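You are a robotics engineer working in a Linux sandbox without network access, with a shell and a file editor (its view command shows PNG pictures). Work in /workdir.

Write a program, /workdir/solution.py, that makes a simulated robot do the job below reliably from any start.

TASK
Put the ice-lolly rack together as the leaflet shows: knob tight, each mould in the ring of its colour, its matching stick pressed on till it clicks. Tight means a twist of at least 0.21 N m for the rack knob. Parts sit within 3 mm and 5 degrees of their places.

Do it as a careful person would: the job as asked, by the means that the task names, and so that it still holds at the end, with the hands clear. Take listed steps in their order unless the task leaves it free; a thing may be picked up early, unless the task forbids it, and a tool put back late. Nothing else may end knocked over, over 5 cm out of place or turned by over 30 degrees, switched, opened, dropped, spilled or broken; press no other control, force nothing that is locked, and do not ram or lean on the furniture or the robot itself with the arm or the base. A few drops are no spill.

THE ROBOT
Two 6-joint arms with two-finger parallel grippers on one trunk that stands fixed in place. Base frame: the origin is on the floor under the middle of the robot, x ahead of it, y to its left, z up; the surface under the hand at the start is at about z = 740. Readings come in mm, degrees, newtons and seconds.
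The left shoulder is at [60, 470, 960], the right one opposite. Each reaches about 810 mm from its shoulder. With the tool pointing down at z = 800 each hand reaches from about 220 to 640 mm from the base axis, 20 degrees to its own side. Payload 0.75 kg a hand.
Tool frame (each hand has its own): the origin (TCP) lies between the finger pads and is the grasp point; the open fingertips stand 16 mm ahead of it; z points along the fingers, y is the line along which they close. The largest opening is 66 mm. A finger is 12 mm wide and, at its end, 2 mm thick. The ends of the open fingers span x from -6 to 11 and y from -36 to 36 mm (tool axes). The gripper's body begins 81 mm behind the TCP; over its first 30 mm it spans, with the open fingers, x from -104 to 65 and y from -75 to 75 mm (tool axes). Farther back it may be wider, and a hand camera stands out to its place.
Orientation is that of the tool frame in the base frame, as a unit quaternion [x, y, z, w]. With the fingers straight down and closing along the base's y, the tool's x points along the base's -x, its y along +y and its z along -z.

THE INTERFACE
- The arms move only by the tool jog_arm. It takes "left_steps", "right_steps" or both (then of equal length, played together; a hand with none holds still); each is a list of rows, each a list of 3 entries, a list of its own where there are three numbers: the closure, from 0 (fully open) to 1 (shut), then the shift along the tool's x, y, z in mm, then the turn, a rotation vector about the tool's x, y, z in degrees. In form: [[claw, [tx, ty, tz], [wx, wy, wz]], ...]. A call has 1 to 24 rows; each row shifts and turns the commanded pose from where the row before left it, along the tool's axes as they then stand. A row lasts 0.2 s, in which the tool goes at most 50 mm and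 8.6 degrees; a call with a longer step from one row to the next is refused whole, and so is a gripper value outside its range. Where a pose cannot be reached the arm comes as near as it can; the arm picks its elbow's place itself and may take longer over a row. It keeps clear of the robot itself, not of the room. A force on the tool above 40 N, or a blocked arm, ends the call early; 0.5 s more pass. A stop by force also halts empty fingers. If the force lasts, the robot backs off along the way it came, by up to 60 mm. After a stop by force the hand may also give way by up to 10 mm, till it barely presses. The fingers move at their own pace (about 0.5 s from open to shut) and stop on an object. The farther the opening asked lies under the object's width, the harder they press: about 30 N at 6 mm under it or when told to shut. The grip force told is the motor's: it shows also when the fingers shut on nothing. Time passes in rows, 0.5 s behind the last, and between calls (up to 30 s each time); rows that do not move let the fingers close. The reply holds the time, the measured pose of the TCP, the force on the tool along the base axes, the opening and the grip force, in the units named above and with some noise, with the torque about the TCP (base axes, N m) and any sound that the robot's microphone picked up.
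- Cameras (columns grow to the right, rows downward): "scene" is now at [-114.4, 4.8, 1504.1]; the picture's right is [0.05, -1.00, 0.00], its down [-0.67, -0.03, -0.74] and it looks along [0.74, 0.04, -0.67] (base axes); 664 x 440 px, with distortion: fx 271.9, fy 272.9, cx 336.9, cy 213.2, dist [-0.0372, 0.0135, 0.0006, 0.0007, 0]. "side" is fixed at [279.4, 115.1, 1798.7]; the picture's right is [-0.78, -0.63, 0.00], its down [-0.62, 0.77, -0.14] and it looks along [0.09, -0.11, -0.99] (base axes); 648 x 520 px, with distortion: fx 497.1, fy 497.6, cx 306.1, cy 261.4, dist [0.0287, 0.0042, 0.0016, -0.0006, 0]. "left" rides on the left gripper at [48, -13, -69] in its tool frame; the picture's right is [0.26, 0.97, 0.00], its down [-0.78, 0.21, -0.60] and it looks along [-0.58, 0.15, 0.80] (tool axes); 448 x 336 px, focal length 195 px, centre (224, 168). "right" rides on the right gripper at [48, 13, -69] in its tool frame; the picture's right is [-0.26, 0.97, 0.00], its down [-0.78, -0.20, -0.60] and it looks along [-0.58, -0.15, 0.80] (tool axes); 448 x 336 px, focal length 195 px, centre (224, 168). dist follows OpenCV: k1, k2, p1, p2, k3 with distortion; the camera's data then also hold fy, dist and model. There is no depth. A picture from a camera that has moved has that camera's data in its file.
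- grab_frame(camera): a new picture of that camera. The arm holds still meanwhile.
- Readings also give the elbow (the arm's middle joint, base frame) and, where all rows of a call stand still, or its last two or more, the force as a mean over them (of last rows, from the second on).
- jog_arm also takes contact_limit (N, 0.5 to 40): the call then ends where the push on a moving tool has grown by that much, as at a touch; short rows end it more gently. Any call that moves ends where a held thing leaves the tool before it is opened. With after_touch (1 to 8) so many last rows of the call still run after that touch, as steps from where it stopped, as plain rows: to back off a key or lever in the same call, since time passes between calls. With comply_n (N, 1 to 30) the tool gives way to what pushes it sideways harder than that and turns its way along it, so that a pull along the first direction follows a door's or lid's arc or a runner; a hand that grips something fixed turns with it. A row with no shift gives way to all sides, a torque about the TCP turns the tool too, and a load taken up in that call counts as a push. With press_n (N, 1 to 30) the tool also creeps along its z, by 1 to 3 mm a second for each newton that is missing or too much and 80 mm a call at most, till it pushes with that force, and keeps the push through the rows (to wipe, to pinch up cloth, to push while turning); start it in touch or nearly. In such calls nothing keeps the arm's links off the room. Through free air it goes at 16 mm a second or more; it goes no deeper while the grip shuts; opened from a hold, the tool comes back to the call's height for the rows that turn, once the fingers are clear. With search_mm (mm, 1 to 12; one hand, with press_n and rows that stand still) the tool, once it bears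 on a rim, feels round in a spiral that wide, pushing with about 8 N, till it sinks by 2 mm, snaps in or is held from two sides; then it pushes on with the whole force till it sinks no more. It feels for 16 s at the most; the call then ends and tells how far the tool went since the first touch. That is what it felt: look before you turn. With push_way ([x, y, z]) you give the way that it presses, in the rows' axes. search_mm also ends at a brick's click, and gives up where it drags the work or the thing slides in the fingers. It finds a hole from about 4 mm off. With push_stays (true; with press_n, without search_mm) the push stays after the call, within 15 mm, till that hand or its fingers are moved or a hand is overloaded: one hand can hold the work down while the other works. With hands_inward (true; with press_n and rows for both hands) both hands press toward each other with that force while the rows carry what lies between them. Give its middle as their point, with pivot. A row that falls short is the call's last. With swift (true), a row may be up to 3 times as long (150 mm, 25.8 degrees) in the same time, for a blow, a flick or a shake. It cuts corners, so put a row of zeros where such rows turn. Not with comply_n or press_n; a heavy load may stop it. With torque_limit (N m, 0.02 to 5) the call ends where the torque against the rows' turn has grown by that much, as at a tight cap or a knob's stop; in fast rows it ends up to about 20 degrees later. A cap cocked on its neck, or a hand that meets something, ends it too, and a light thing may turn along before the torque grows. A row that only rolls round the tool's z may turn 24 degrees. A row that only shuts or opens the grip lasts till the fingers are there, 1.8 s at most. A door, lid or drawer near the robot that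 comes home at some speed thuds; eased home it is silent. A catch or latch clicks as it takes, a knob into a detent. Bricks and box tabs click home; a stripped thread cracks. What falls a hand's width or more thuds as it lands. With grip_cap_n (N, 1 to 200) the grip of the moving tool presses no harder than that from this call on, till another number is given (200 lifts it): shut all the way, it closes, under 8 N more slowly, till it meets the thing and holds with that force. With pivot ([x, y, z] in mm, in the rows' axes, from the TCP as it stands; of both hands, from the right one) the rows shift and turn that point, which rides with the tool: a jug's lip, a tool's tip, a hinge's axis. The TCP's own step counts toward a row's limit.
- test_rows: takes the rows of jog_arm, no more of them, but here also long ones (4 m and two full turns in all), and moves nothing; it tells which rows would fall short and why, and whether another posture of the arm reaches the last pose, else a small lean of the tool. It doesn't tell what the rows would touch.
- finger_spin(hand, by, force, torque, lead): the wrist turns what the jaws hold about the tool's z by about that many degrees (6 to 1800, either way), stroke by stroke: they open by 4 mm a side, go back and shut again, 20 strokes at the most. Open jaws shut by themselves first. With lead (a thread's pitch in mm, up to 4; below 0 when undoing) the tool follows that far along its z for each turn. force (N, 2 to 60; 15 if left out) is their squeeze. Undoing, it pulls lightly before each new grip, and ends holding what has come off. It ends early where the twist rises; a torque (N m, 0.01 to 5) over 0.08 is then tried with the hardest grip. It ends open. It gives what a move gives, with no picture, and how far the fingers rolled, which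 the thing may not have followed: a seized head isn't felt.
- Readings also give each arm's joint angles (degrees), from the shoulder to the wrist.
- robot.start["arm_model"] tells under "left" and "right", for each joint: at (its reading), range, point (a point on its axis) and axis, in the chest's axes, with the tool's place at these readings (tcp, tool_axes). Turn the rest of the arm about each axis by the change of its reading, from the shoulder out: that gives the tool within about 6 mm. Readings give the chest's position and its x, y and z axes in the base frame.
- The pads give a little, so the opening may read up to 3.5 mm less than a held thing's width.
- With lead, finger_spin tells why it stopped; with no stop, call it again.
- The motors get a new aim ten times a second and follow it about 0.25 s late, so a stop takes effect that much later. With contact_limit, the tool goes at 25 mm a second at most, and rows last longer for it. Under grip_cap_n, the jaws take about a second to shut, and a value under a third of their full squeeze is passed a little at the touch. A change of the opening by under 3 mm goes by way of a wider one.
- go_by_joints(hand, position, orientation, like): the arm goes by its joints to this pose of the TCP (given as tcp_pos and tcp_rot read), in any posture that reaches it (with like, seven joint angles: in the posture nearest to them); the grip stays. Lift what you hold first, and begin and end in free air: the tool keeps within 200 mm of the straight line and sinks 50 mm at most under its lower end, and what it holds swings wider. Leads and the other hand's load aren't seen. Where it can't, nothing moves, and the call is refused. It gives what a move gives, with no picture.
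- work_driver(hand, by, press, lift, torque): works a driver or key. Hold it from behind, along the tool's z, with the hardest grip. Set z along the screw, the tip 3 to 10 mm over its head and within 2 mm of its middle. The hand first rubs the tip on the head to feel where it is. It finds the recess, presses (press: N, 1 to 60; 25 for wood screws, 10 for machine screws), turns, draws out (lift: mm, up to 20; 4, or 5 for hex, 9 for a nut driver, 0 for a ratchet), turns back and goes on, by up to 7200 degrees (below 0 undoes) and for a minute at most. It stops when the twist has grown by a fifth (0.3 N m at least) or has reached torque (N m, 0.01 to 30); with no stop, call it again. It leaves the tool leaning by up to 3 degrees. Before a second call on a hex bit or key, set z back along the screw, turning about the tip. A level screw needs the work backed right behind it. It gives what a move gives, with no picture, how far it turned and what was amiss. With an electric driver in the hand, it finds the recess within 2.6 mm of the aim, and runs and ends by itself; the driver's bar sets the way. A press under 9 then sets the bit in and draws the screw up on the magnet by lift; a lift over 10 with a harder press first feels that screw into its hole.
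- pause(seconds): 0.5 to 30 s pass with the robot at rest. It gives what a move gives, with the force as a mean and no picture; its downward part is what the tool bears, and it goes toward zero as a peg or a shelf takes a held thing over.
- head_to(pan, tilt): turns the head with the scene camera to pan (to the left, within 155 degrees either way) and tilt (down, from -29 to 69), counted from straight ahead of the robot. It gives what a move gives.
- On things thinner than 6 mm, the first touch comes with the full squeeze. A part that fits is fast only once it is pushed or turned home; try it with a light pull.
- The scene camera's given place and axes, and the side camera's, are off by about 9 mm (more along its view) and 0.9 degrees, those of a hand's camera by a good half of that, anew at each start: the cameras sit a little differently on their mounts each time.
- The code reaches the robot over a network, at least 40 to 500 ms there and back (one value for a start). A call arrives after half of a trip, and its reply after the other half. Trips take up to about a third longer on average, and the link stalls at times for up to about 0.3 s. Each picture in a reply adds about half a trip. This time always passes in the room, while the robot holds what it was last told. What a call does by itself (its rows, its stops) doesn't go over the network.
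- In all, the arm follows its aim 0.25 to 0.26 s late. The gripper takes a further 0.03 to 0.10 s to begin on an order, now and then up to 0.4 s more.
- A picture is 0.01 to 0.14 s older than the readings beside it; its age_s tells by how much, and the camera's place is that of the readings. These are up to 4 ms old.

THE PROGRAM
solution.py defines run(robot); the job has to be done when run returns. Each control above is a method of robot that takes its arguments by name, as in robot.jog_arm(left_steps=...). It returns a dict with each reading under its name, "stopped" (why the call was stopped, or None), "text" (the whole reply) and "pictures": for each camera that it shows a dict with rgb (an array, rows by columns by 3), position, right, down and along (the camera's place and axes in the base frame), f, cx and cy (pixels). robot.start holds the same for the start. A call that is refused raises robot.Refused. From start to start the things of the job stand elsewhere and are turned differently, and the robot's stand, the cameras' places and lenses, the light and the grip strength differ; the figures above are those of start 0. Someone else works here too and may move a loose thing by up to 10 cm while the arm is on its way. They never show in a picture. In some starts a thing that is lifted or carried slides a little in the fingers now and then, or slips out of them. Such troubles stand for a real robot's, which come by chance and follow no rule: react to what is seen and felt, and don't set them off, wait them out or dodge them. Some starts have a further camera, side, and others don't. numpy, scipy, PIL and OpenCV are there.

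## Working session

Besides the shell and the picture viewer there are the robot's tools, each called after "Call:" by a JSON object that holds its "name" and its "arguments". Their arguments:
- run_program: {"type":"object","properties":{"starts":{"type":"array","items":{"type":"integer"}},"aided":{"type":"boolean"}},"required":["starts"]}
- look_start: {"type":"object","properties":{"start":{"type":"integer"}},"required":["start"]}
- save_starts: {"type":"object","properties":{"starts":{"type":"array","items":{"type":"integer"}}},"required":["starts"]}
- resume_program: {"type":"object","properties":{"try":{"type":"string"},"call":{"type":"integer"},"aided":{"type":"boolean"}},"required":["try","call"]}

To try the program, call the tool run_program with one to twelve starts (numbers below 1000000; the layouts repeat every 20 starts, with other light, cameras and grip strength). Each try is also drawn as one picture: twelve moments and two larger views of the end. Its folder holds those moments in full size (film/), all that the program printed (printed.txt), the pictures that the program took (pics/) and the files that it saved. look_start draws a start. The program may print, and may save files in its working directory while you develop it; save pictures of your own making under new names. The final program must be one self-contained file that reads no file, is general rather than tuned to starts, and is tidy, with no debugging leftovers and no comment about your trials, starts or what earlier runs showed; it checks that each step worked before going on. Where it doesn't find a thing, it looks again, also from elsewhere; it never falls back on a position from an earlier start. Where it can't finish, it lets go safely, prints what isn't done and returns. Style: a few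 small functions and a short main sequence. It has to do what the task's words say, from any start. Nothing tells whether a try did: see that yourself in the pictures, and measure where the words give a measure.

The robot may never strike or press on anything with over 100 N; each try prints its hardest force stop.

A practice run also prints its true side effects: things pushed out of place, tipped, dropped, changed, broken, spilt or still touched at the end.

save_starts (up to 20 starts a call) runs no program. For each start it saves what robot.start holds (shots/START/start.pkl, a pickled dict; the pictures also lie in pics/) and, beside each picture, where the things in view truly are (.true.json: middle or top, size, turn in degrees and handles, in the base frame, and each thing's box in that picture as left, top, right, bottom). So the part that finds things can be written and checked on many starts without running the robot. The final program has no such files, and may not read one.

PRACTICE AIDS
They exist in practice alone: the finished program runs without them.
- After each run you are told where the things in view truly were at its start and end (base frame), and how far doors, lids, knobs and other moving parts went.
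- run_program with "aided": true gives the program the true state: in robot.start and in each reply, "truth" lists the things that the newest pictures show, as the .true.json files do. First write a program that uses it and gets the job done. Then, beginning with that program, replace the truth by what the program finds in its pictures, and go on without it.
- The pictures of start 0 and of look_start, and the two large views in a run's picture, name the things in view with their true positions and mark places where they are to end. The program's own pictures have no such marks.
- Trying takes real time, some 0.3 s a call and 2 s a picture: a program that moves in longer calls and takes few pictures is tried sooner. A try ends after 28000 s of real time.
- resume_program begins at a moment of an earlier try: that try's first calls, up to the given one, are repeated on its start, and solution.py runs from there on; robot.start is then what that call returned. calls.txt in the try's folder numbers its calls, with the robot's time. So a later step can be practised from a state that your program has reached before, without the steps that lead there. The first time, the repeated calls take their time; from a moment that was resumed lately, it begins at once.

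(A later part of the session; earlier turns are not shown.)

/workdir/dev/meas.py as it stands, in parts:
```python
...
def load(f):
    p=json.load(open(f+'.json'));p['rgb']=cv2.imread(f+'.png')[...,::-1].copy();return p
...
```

View /workdir/v/a.png

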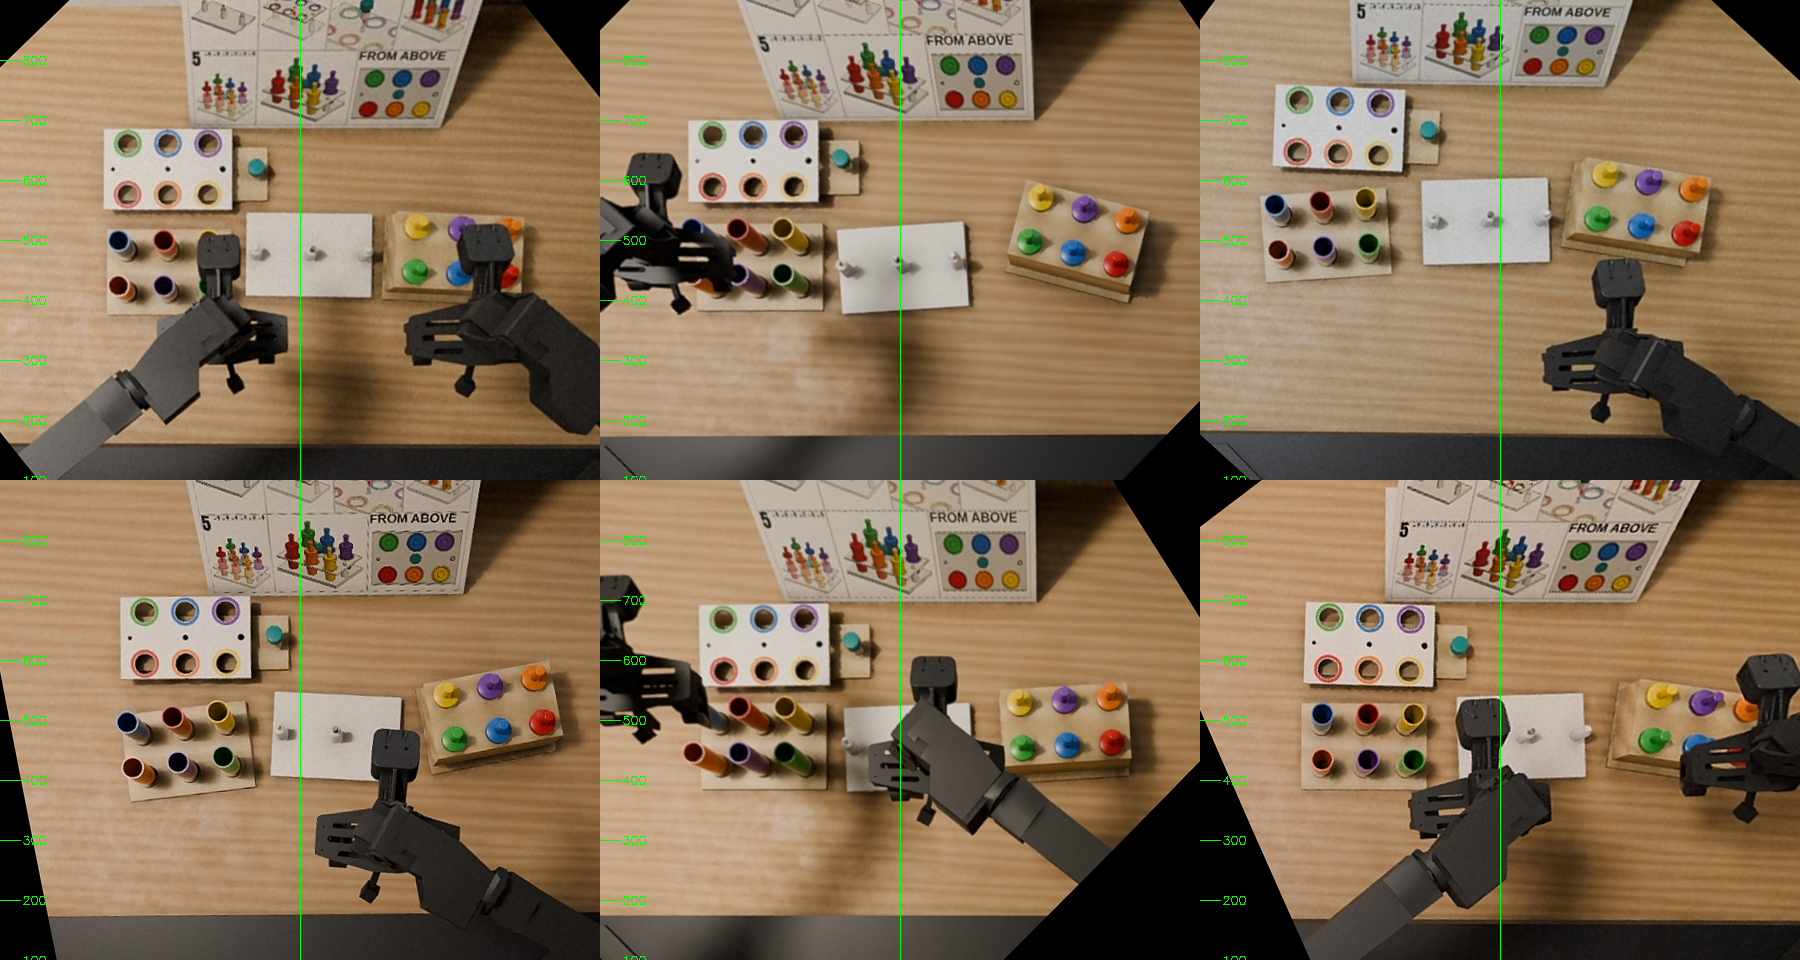

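```bash
cd /workdir; ls; ls dev runs; cat dev/kin.py; cat dev/mot0.py; cat dev/meas.py
```

```text
dev
pics
runs
shots
solution.py
start0
v
dev:
col.py
e1.py
e2.py
g1.py
g2.py
g3.py
g4.py
g5.py
g6.py
g7.py
g8.py
kin.py
meas.py
mont.py
mot0.py
mounts.pkl
plateposes.pkl

runs:
002_start0
003_start0
004_start0
004_start12
004_start8
import numpy as np
from scipy.spatial.transform import Rotation as Rot
def rx(a): c,s=np.cos(a),np.sin(a); return np.array([[1,0,0],[0,c,-s],[0,s,c]])
def ry(a): c,s=np.cos(a),np.sin(a); return np.array([[c,0,s],[0,1,0],[-s,0,c]])
def rz(a): c,s=np.cos(a),np.sin(a); return np.array([[c,-s,0],[s,c,0],[0,0,1]])
SIDE={'left':1,'right':-1}
TOOL=np.array([[0,0,1.],[0,1,0],[-1,0,0]])
def T(R=np.eye(3),p=(0,0,0)):
    M=np.eye(4);M[:3,:3]=R;M[:3,3]=p;return M
def fk(h,q):
    s=SIDE[h];q=np.radians(q)
    R=rz(-s*q[0])@ry(q[1]);p=np.array([60,470*s,960.])+R@[60,0,300]
    R=R@ry(q[2]-np.pi/2);p=p+R@[300,0,0]
    R=R@rx(-s*q[3])@ry(q[4])@rx(-s*q[5])
    return T(R@TOOL,p+R@[199.7,0,0])
def ik(h,M):
    s=SIDE[h];R=M[:3,:3]@TOOL.T
    w=M[:3,3]-R@[199.7,0,0]-[60,470*s,960.]
    a=np.arctan2(w[1],w[0]);r=np.hypot(*w[:2]);d=np.linalg.norm(w);L=np.hypot(60,300);o=np.arctan2(60,300)
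    if d>=L+300: return None
    q2=np.arctan2(r,w[2])-np.arccos((L*L+d*d-9e4)/(2*L*d))-o
    q4=np.pi-np.arccos((L*L+9e4-d*d)/(600*L))+o
    W=(rz(a)@ry(q2+q4-np.pi/2)).T@R
    e=Rot.from_matrix(W).as_euler('XYX')
    return np.degrees([-s*a,q2,q4,-s*e[0],e[1],-s*e[2]])
def aim(yaw,lean=0):
    return rz(np.radians(yaw))@ry(np.radians(180-lean))
def rpose(o,h): return T(Rot.from_quat(o[h+'_tcp_rot']).as_matrix(),o[h+'_tcp_pos'])
def rq(o,h): return np.delete(o[h+'_joint angles'],2)
def cpose(p): return T(np.c_[p['right'],p['down'],p['along']],p['position'])
import pickle, os, time
LOG=[]
def extra(o): return [l for l in o['text'].split('\n') if not l.startswith(('left_','right_','chest','head','clock','left joints allow','right joints allow'))]
class Arm:
    def __init__(s,robot,h,cmd=None):
        s.r=robot;s.h=h;s.last=robot.start;s.claw=0
        s.M=rpose(s.last,h) if cmd is None else cmd
    def rows(s,M,step=30,astep=7):
        A=s.M;rv=Rot.from_matrix(A[:3,:3].T@M[:3,:3]).as_rotvec(degrees=True);d=M[:3,3]-A[:3,3]
        n=int(max(1,np.ceil(np.linalg.norm(d)/step),np.ceil(np.linalg.norm(rv)/astep)))
        rows=[];Rc=A[:3,:3]
        for i in range(n):
            rows.append([s.claw,list(map(float,Rc.T@d/n)),list(map(float,rv/n))])
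            Rc=Rc@Rot.from_rotvec(rv/n,degrees=True).as_matrix()
        return rows
    def go(s,p,R=None,step=30,hold=0,**kw):
        M=T(s.M[:3,:3] if R is None else R,p)
        q=ik(s.h,M)
        assert q is not None and q[1]<70 and abs(q[4])<125,(p,q)
        rows=s.rows(M,step)+[[s.claw,[0,0,0],[0,0,0]]]*hold
        for i in range(0,len(rows),24):
            o=s.r.jog_arm(**{s.h+'_steps':rows[i:i+24]},**kw)
        s.M=M;s.last=o
        s.show(o)
        return o
    def show(s,o):
        M=s.M;N=rpose(o,s.h)
        LOG.append(('jog',s.h,M,o))
        print(s.h,'cmd',np.round(M[:3,3],1),'err',np.round(N[:3,3]-M[:3,3],1),np.round(Rot.from_matrix(N[:3,:3]@M[:3,:3].T).as_rotvec(degrees=True),1),'F',o[s.h+'_wrist_force'],'w',o[s.h+'_grip_width'],o['stopped'],o['clock'],extra(o))
def grab(robot,c):
    o=robot.grab_frame(camera=c);LOG.append(('grab',c,o));return o
import cv2,numpy as np,json
from kin import *
from scipy.optimize import least_squares
from scipy.ndimage import gaussian_filter1d
np.set_printoptions(precision=2,suppress=True,linewidth=200)
def load(f):
    p=json.load(open(f+'.json'));p['rgb']=cv2.imread(f+'.png')[...,::-1].copy();return p
def proj(p,C,P):
    Q=(P-C[:3,3])@C[:3,:3];x=Q[...,:2]/Q[...,2:]
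    if 'dist' in p:
        k1,k2,p1,p2,_=p['dist'];r=(x**2).sum(-1,keepdims=True);a,b=x[...,:1],x[...,1:]
        x=x*(1+k1*r+k2*r*r)+np.concatenate([2*p1*a*b+p2*(r+2*a*a),p1*(r+2*b*b)+2*p2*a*b],-1)
    return x*[p['f'],p.get('fy',p['f'])]+[p['cx']-.5,p['cy']-.5]
def dT(v): return T(Rot.from_rotvec(v[3:]).as_matrix(),v[:3])
def pnp(p,P,uv,C0):
    r=least_squares(lambda v:(proj(p,C0@dT(v),np.array(P,float))-uv).ravel(),np.zeros(6),x_scale=[1,1,1,.01,.01,.01]);print('pnp res',np.abs(r.fun).max());return C0@dT(r.x)
def rect(p,C,z,x0,x1,y0,y1,s=5):
    X,Y=np.meshgrid(np.arange(x1,x0,-1/s),np.arange(y1,y0,-1/s),indexing='ij')
    u=proj(p,C,np.dstack([X,Y,X*0+z])).astype(np.float32)
    im=cv2.remap(p['rgb'],u[...,0],u[...,1],cv2.INTER_CUBIC)[...,::-1].copy()
    return im
def circ(c,r,n=48,a0=0,a1=360):
    a=np.radians(np.linspace(a0,a1,n,endpoint=False));d=np.c_[np.cos(a),np.sin(a),0*a]
    return np.array(c)+r*d, np.c_[-d[:,1],d[:,0],0*a]
def line(a,b,n=30):
    a,b=np.array(a,float),np.array(b,float);t=(np.arange(n)[:,None]+.5)/n
    return a+t*(b-a),np.tile((b-a)/np.linalg.norm(b-a),(n,1))
def cat(L): return [np.concatenate(x) for x in zip(*L)]
def find(p,C,P,Tn,reach,pol=None,dark=60,gmin=6):
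    img=cv2.GaussianBlur(p['rgb'].astype(np.float32),(0,0),0.5)
    u=proj(p,C,P);t=proj(p,C,P+0.1*Tn)-u;t/=np.linalg.norm(t,axis=1,keepdims=True);n=np.c_[-t[:,1],t[:,0]]
    s=np.arange(-reach-3,reach+3.01,.25)
    pr=0
    for k in (-1,0,1):
        q=(u[:,None]+s[None,:,None]*n[:,None]+k*t[:,None]).astype(np.float32)
        pr=pr+cv2.remap(img,q[...,0],q[...,1],cv2.INTER_LINEAR)/3
    d=gaussian_filter1d(pr,2,axis=1,order=1)*4
    g=np.linalg.norm(d,axis=2)
    if pol is not None: g=g*((d.sum(2)*np.reshape(pol,(-1,1)))>=0)
    v=pr.max(2);ok=(np.roll(v,8,1)>dark)&(np.roll(v,-8,1)>dark)
    pk=(g>=np.roll(g,1,1))&(g>np.roll(g,-1,1))&(np.abs(s)<=reach)&ok
    sc=g*pk*np.exp(-.5*(s/reach)**2)
    i=sc.argmax(1);r=np.arange(len(u));i=np.clip(i,1,len(s)-2)
    a,b,c=g[r,i-1],g[r,i],g[r,i+1];off=s[i]+.25*.5*(a-c)/np.minimum(a-2*b+c,-1e-6)
    H,W=img.shape[:2]
    good=(sc[r,i]>gmin)&(u[:,0]>4)&(u[:,0]<W-5)&(u[:,1]>4)&(u[:,1]<H-5)&(((P-C[:3,3])@C[:3,2])>10)
    return u+off[:,None]*n,n,good
def fitpose(p,C,P,Tn,pol=None,reaches=(8,5,3,2,1.5),**k):
    for R in reaches:
        e,n,g=find(p,C,P,Tn,R,pol,**k)
        r=least_squares(lambda v:np.r_[((proj(p,C@dT(v),P[g])-e[g])*n[g]).sum(1),v*[.02,.02,.02,2,2,2]],np.zeros(6),x_scale=[1,1,1,.01,.01,.01],loss='cauchy',f_scale=R/5)
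        C=C@dT(r.x)
    return C,g.sum(),np.median(np.abs(r.fun))
def draw(p,C,P,s=3,col=(0,255,0),im=None):
    if im is None: im=cv2.resize(p['rgb'][...,::-1],None,fx=s,fy=s,interpolation=cv2.INTER_CUBIC)
    P=P[((P-C[:3,3])@C[:3,2])>10]
    for u in (proj(p,C,P)+.5)*s-.5:
        if np.abs(u).max()<1e4: cv2.circle(im,(int(u[0]*16),int(u[1]*16)),10,col,-1,cv2.LINE_AA,4)
    return im
RING={'red':(-42,66),'orange':(-42,0),'yellow':(-42,-66),'green':(42,66),'blue':(42,0),'purple':(42,-66)}
def plate(r0=23,r1=17.5):
    L=[];pol=[]
    for c in RING.values():
        L+=[circ((*c,0),r0,60)];pol+=[1]*60
    K=[(-66,-105,0),(66,-105,0),(66,105,0),(-66,105,0)]
    for i in range(4): L.append(line(K[i],K[(i+1)%4],40));pol+=[-1]*40
    return cat(L)+[np.array(pol)]
def mount(h):
    s=SIDE[h];a=np.array([-.5765,.1532*s,.8026]);r=np.array([.2562*s,.9666,0]);a/=np.linalg.norm(a);r-=a*(r@a);r/=np.linalg.norm(r)
    return T(np.c_[r,np.cross(a,r),a],[47.75,-12.8*s,-69.05])
inv=np.linalg.inv
```

View /workdir/start0/pics/000_scene.png

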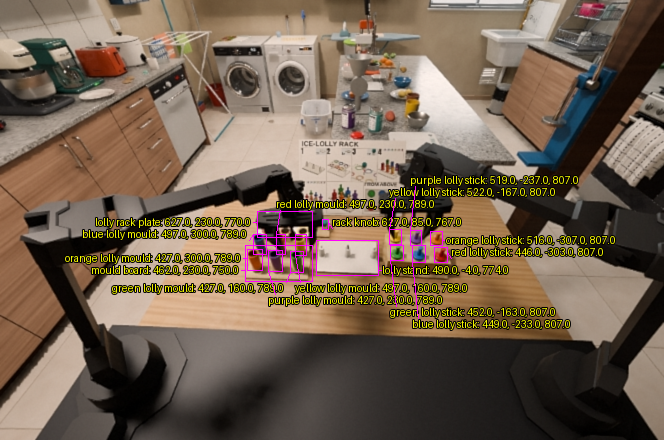

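```bash
cd /workdir; ls runs/003_start0/pics | grep png | tr '\n' ' '; cat dev/mont.py; cat dev/e2.py; cat dev/g4.py
```

```text
000_left.png 000_right.png 000_scene.png 000_side.png 004_left.png 006_left.png 008_left.png 010_left.png 013_left.png 015_left.png 018_left.png 021_left.png 024_left.png 026_left.png 030_left.png 032_left.png 034_left.png 037_left.png 039_left.png 041_left.png 043_left.png 048_left.png 052_left.png 054_left.png 058_right.png 060_right.png 062_right.png 064_right.png 068_right.png 072_right.png 074_right.png 078_right.png 080_right.png 085_scene.png 086_side.png import cv2,numpy as np,glob,sys,os
def mont(fs,out,cols=4,scale=1,crop=None):
    ims=[]
    for f in fs:
        i=cv2.imread(f) if isinstance(f,str) else f
        if crop: i=i[crop[1]:crop[3],crop[0]:crop[2]]
        i=cv2.resize(i,None,fx=scale,fy=scale,interpolation=cv2.INTER_CUBIC)
        if isinstance(f,str): cv2.putText(i,os.path.basename(f)[:-4],(5,20),0,0.6,(0,255,255),2)
        ims.append(i)
    H=max(i.shape[0] for i in ims);W=max(i.shape[1] for i in ims)
    ims=[cv2.copyMakeBorder(i,0,H-i.shape[0],0,W-i.shape[1],0) for i in ims]
    while len(ims)%cols: ims.append(ims[0]*0)
    cv2.imwrite(out,np.vstack([np.hstack(ims[i:i+cols]) for i in range(0,len(ims),cols)]))
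if __name__=='__main__':
    mont(sys.argv[4:],sys.argv[1],int(sys.argv[2]),float(sys.argv[3]))
def run(robot):
  try:
    L=Arm(robot,'left');R=Arm(robot,'right')
    tr={t['name']:t for t in robot.start['truth']['things']} if isinstance(robot.start['truth'],dict) else {t['name']:t for t in robot.start['truth']}
    print(tr.keys())
    L.go([330,300,1000],aim(0));grab(robot,'left')
    for c in (.3,.5,.7,.85):
        L.claw=c;L.go(L.M[:3,3],hold=2);grab(robot,'left')
    L.claw=0
    L.go([560,230,930],aim(-10,15))
    L.go([570,230,890],aim(-10,15),step=10);grab(robot,'left')
    q0=ik('left',L.M)
    def to(d,pic=True,**k):
        M=fk('left',q0+d);L.go(M[:3,3],M[:3,:3],**k)
        if pic: grab(robot,'left')
    s=np.array([1,1,-1,1,1,1])
    for d in [.5,1,1.5,2,2.25,2.5]: to(s*d)
    for k in range(3):
        o=robot.pause(seconds=2);L.show(o)
    grab(robot,'left')
    for d in [2,1.5,1,.5,0,-.5,-1,-1.5,-1.75,-2]: to(s*d)
    for k in range(3):
        o=robot.pause(seconds=2);L.show(o)
    grab(robot,'left')
    for d in [2,-2,2,-2]: to(s*d)
    for d in [2,-2]: to(s*d,step=3)
    c=tr['lolly stand']['centre']
    R.claw=1
    R.go([c[0]-50,c[1]-90,880],aim(20,20))
    R.go([c[0]-50,c[1]-90,785],aim(20,20),step=10);grab(robot,'right')
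    for i in range(4):
        R.go(R.M[:3,3]+[15,0,0],step=3);o=grab(robot,'right')
    R.go(R.M[:3,3]+[-30,0,100],step=10)
  finally:
    pickle.dump(LOG,open('log.pkl','wb'))
from meas import *
from mont import mont
import pickle
from scipy.optimize._numdiff import approx_derivative
from scipy.sparse import lil_matrix
def mount(h):
    s=SIDE[h];a=np.array([-.5765,.1532*s,.8026]);r=np.array([.2562*s,.9666,0]);a/=np.linalg.norm(a);r-=a*(r@a);r/=np.linalg.norm(r)
    return T(np.c_[r,np.cross(a,r),a],[47.75,-12.8*s,-69.05])
def model(g,w):
    L=[];pol=[]
    for k,s in enumerate((1,-1)):
        ax,ay,bx,ox,oy,ix,iy,by=g
        A=np.array([ax,s*(w+ay),16]);B=np.array([bx,s*(w+by),16]);o=np.array([ox,s*oy,-1]);i=np.array([ix,s*iy,-1])
        seg=[line(A+(32 if w>20 else 22)*o,A+1.5*o,20),line(A+(B-A)*.2,A+(B-A)*.8,8),line(B+2*i,B+45*i,20)]
        L+=seg;pol+=[s]*48
    return cat(L)+[np.array(pol)]
g=np.array([7,0,-3,.25,.3,-.15,.02,0])
data=[]
for h in SIDE:
  for s in range(20):
    p=load(f'../shots/{s}/pics/000_{h}');data.append((p,h,33.05,len(data)))
for f,w in (('033',33.05),('053',22.95),('056',13.0)): data.append((load(f'../runs/002_start0/pics/{f}_left'),'left',w,0))
data.append((load('../runs/003_start0/pics/078_right'),'right',33.05,20))
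V=np.zeros((40,6))
def tips(p,h):
    v=cv2.GaussianBlur(p['rgb'].max(2),(0,0),1)<75
    return v
ims=[]
# coarse shift
for p,h,w,k in data[:40]:
    P,Tn,pol=model(g,w);C=mount(h);v=cv2.GaussianBlur(np.minimum(p['rgb'].max(2),110).astype(np.float32),(0,0),1.5)
    best=None
    for dx in range(-12,13,1):
      for dy in range(-12,13,1):
       for dz in (-6,0,6):
        Ck=C@T(p=[dx,dy,dz]);u=proj(p,Ck,P);t=proj(p,Ck,P+.1*Tn)-u;t/=np.linalg.norm(t,axis=1,keepdims=True);n=np.c_[-t[:,1],t[:,0]]*pol[:,None]
        a=(u+3*n).astype(np.float32)[None];b=(u-3*n).astype(np.float32)[None]
        sc=(cv2.remap(v,a,None,1)-cv2.remap(v,b,None,1)).mean()
        if best is None or abs(sc)>abs(best[0]): best=(sc,dx,dy,dz)
    V[k,:3]=best[1:];sg=np.sign(best[0])
for R in (10,6,4,3,2,2):
    obs=[]
    for p,h,w,k in data:
        P,Tn,pol=model(g,w);q=dict(p);q['rgb']=np.minimum(p['rgb'],255)
        e,n,ok=find(q,mount(h)@dT(V[k]),P,Tn,R,pol*sg,dark=-1,gmin=12);obs.append((e,n,ok))
    def res(x):
        g=x[:8];V=x[8:].reshape(40,6);r=[]
        for (p,h,w,k),(e,n,ok) in zip(data,obs):
            r.append((((proj(p,mount(h)@dT(V[k]),model(g,w)[0])-e)*n).sum(1)*ok))
        return np.r_[np.concatenate(r),(V/[3,3,3,.005,.005,.005]).ravel()*.5]
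    S=lil_matrix((96*len(data)+240,248));S[:96*len(data),:8]=1
    for j,d in enumerate(data): S[96*j:96*j+96,8+6*d[3]:14+6*d[3]]=1
    for j in range(240): S[96*len(data)+j,8+j]=1
    r=least_squares(res,np.r_[g,V.ravel()],jac=lambda x:approx_derivative(res,x,method='2-point',sparsity=S).toarray(),x_scale=np.r_[1,1,1,.05,.05,.05,.05,1,np.tile([1,1,1,.005,.005,.005],40)],loss='soft_l1',f_scale=max(R/6,.5),max_nfev=15)
    g=r.x[:8];V=r.x[8:].reshape(40,6);print(R,list(np.round(g,3)),np.median(np.abs(r.fun)))
print(V[:,:3].mean(0),V[:,:3].std(0),np.degrees(V[:,3:].std(0)));print(V[0],V[20]);print(np.abs(V[:,:3]).max(0))
pickle.dump(V,open('mounts.pkl','wb'))
mont([draw(p,mount(h)@dT(V[k]),model(g,w)[0],2)[100:500,150:750] for p,h,w,k in data[::5]+data[-3:]],'../v/a.png',3)
```

```bash
cd /workdir; python3 - <<'E'
import json
for s in (0,6,10):
    import glob
    f=glob.glob(f'shots/{s}/pics/*scene*.true.json')+glob.glob(f'shots/{s}/*scene*.true.json')
    print(f)
    d=json.load(open(f[0]))
    for t in (d if isinstance(d,list) else d.get('things',d)):
        print(t)
    break
E
```

```text
['shots/0/pics/000_scene.true.json']
{'name': 'lolly stand', 'centre': [490.0, -4.0, 774.0], 'size': [210.0, 140.0, 68.0], 'yaw': -91.0, 'tilt': 0, 'foot_top_z': [740.0, 808.0], 'box': [316, 240, 378, 275]}
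{'name': 'lolly rack plate', 'centre': [627.0, 230.0, 770.0], 'size': [210.0, 132.0, 5.0], 'yaw': -90.0, 'tilt': 0, 'foot_top_z': [768.0, 773.0], 'box': [257, 211, 312, 237]}
{'name': 'red lolly mould', 'centre': [497.0, 230.0, 789.0], 'size': [34.0, 34.0, 82.0], 'yaw': 180.0, 'tilt': 0, 'foot_top_z': [748.0, 830.0], 'box': [276, 234, 285, 254]}
{'name': 'orange lolly mould', 'centre': [427.0, 300.0, 789.0], 'size': [34.0, 34.0, 82.0], 'yaw': 180.0, 'tilt': 0, 'foot_top_z': [748.0, 830.0], 'box': [247, 249, 262, 270]}
{'name': 'yellow lolly mould', 'centre': [497.0, 160.0, 789.0], 'size': [34.0, 34.0, 82.0], 'yaw': 180.0, 'tilt': 0, 'foot_top_z': [748.0, 830.0], 'box': [295, 234, 306, 255]}
{'name': 'green lolly mould', 'centre': [427.0, 160.0, 789.0], 'size': [34.0, 34.0, 82.0], 'yaw': 180.0, 'tilt': 0, 'foot_top_z': [748.0, 830.0], 'box': [290, 251, 303, 272]}
{'name': 'blue lolly mould', 'centre': [497.0, 300.0, 789.0], 'size': [34.0, 34.0, 82.0], 'yaw': 180.0, 'tilt': 0, 'foot_top_z': [748.0, 830.0], 'box': [253, 234, 266, 254]}
{'name': 'purple lolly mould', 'centre': [427.0, 230.0, 789.0], 'size': [34.0, 34.0, 82.0], 'yaw': 180.0, 'tilt': 0, 'foot_top_z': [748.0, 830.0], 'box': [268, 250, 282, 271]}
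{'name': 'rack knob', 'centre': [627.0, 85.0, 767.0], 'size': [28.0, 28.0, 38.0], 'yaw': 180.0, 'tilt': 0, 'foot_top_z': [748.0, 786.0], 'box': [322, 219, 328, 229]}
{'name': 'red lolly stick', 'centre': [446.0, -303.0, 807.0], 'size': [40.0, 40.0, 89.0], 'yaw': 177.0, 'tilt': 0, 'foot_top_z': [763.0, 852.0], 'box': [434, 247, 447, 262]}
{'name': 'orange lolly stick', 'centre': [516.0, -307.0, 807.0], 'size': [40.0, 40.0, 89.0], 'yaw': 177.0, 'tilt': 0, 'foot_top_z': [763.0, 852.0], 'box': [430, 231, 442, 245]}
{'name': 'yellow lolly stick', 'centre': [522.0, -167.0, 807.0], 'size': [40.0, 40.0, 89.0], 'yaw': 177.0, 'tilt': 0, 'foot_top_z': [763.0, 852.0], 'box': [389, 229, 401, 244]}
{'name': 'green lolly stick', 'centre': [452.0, -163.0, 807.0], 'size': [40.0, 40.0, 89.0], 'yaw': 177.0, 'tilt': 0, 'foot_top_z': [763.0, 852.0], 'box': [390, 245, 403, 260]}
{'name': 'blue lolly stick', 'centre': [449.0, -233.0, 807.0], 'size': [40.0, 40.0, 89.0], 'yaw': 177.0, 'tilt': 0, 'foot_top_z': [763.0, 852.0], 'box': [412, 245, 425, 262]}
{'name': 'purple lolly stick', 'centre': [519.0, -237.0, 807.0], 'size': [40.0, 40.0, 89.0], 'yaw': 177.0, 'tilt': 0, 'foot_top_z': [763.0, 852.0], 'box': [410, 230, 421, 245]}
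{'name': 'mould board', 'centre': [462.0, 230.0, 750.0], 'size': [210.0, 145.0, 20.0], 'yaw': -90.0, 'tilt': 0, 'foot_top_z': [740.0, 760.0], 'box': [245, 245, 312, 281]}
```

```bash
cd /workdir; P=runs/003_start0/pics; python3 dev/mont.py v/a.png 3 1.4 $P/021_left.png $P/024_left.png $P/030_left.png $P/034_left.png $P/039_left.png $P/043_left.png $P/048_left.png $P/052_left.png $P/058_right.png;  python3 dev/mont.py v/b.png 3 1.4 $P/060_right.png $P/062_right.png $P/064_right.png $P/068_right.png $P/072_right.png $P/074_right.png $P/078_right.png $P/080_right.png $P/015_left.png
```

```text
(no output)
```

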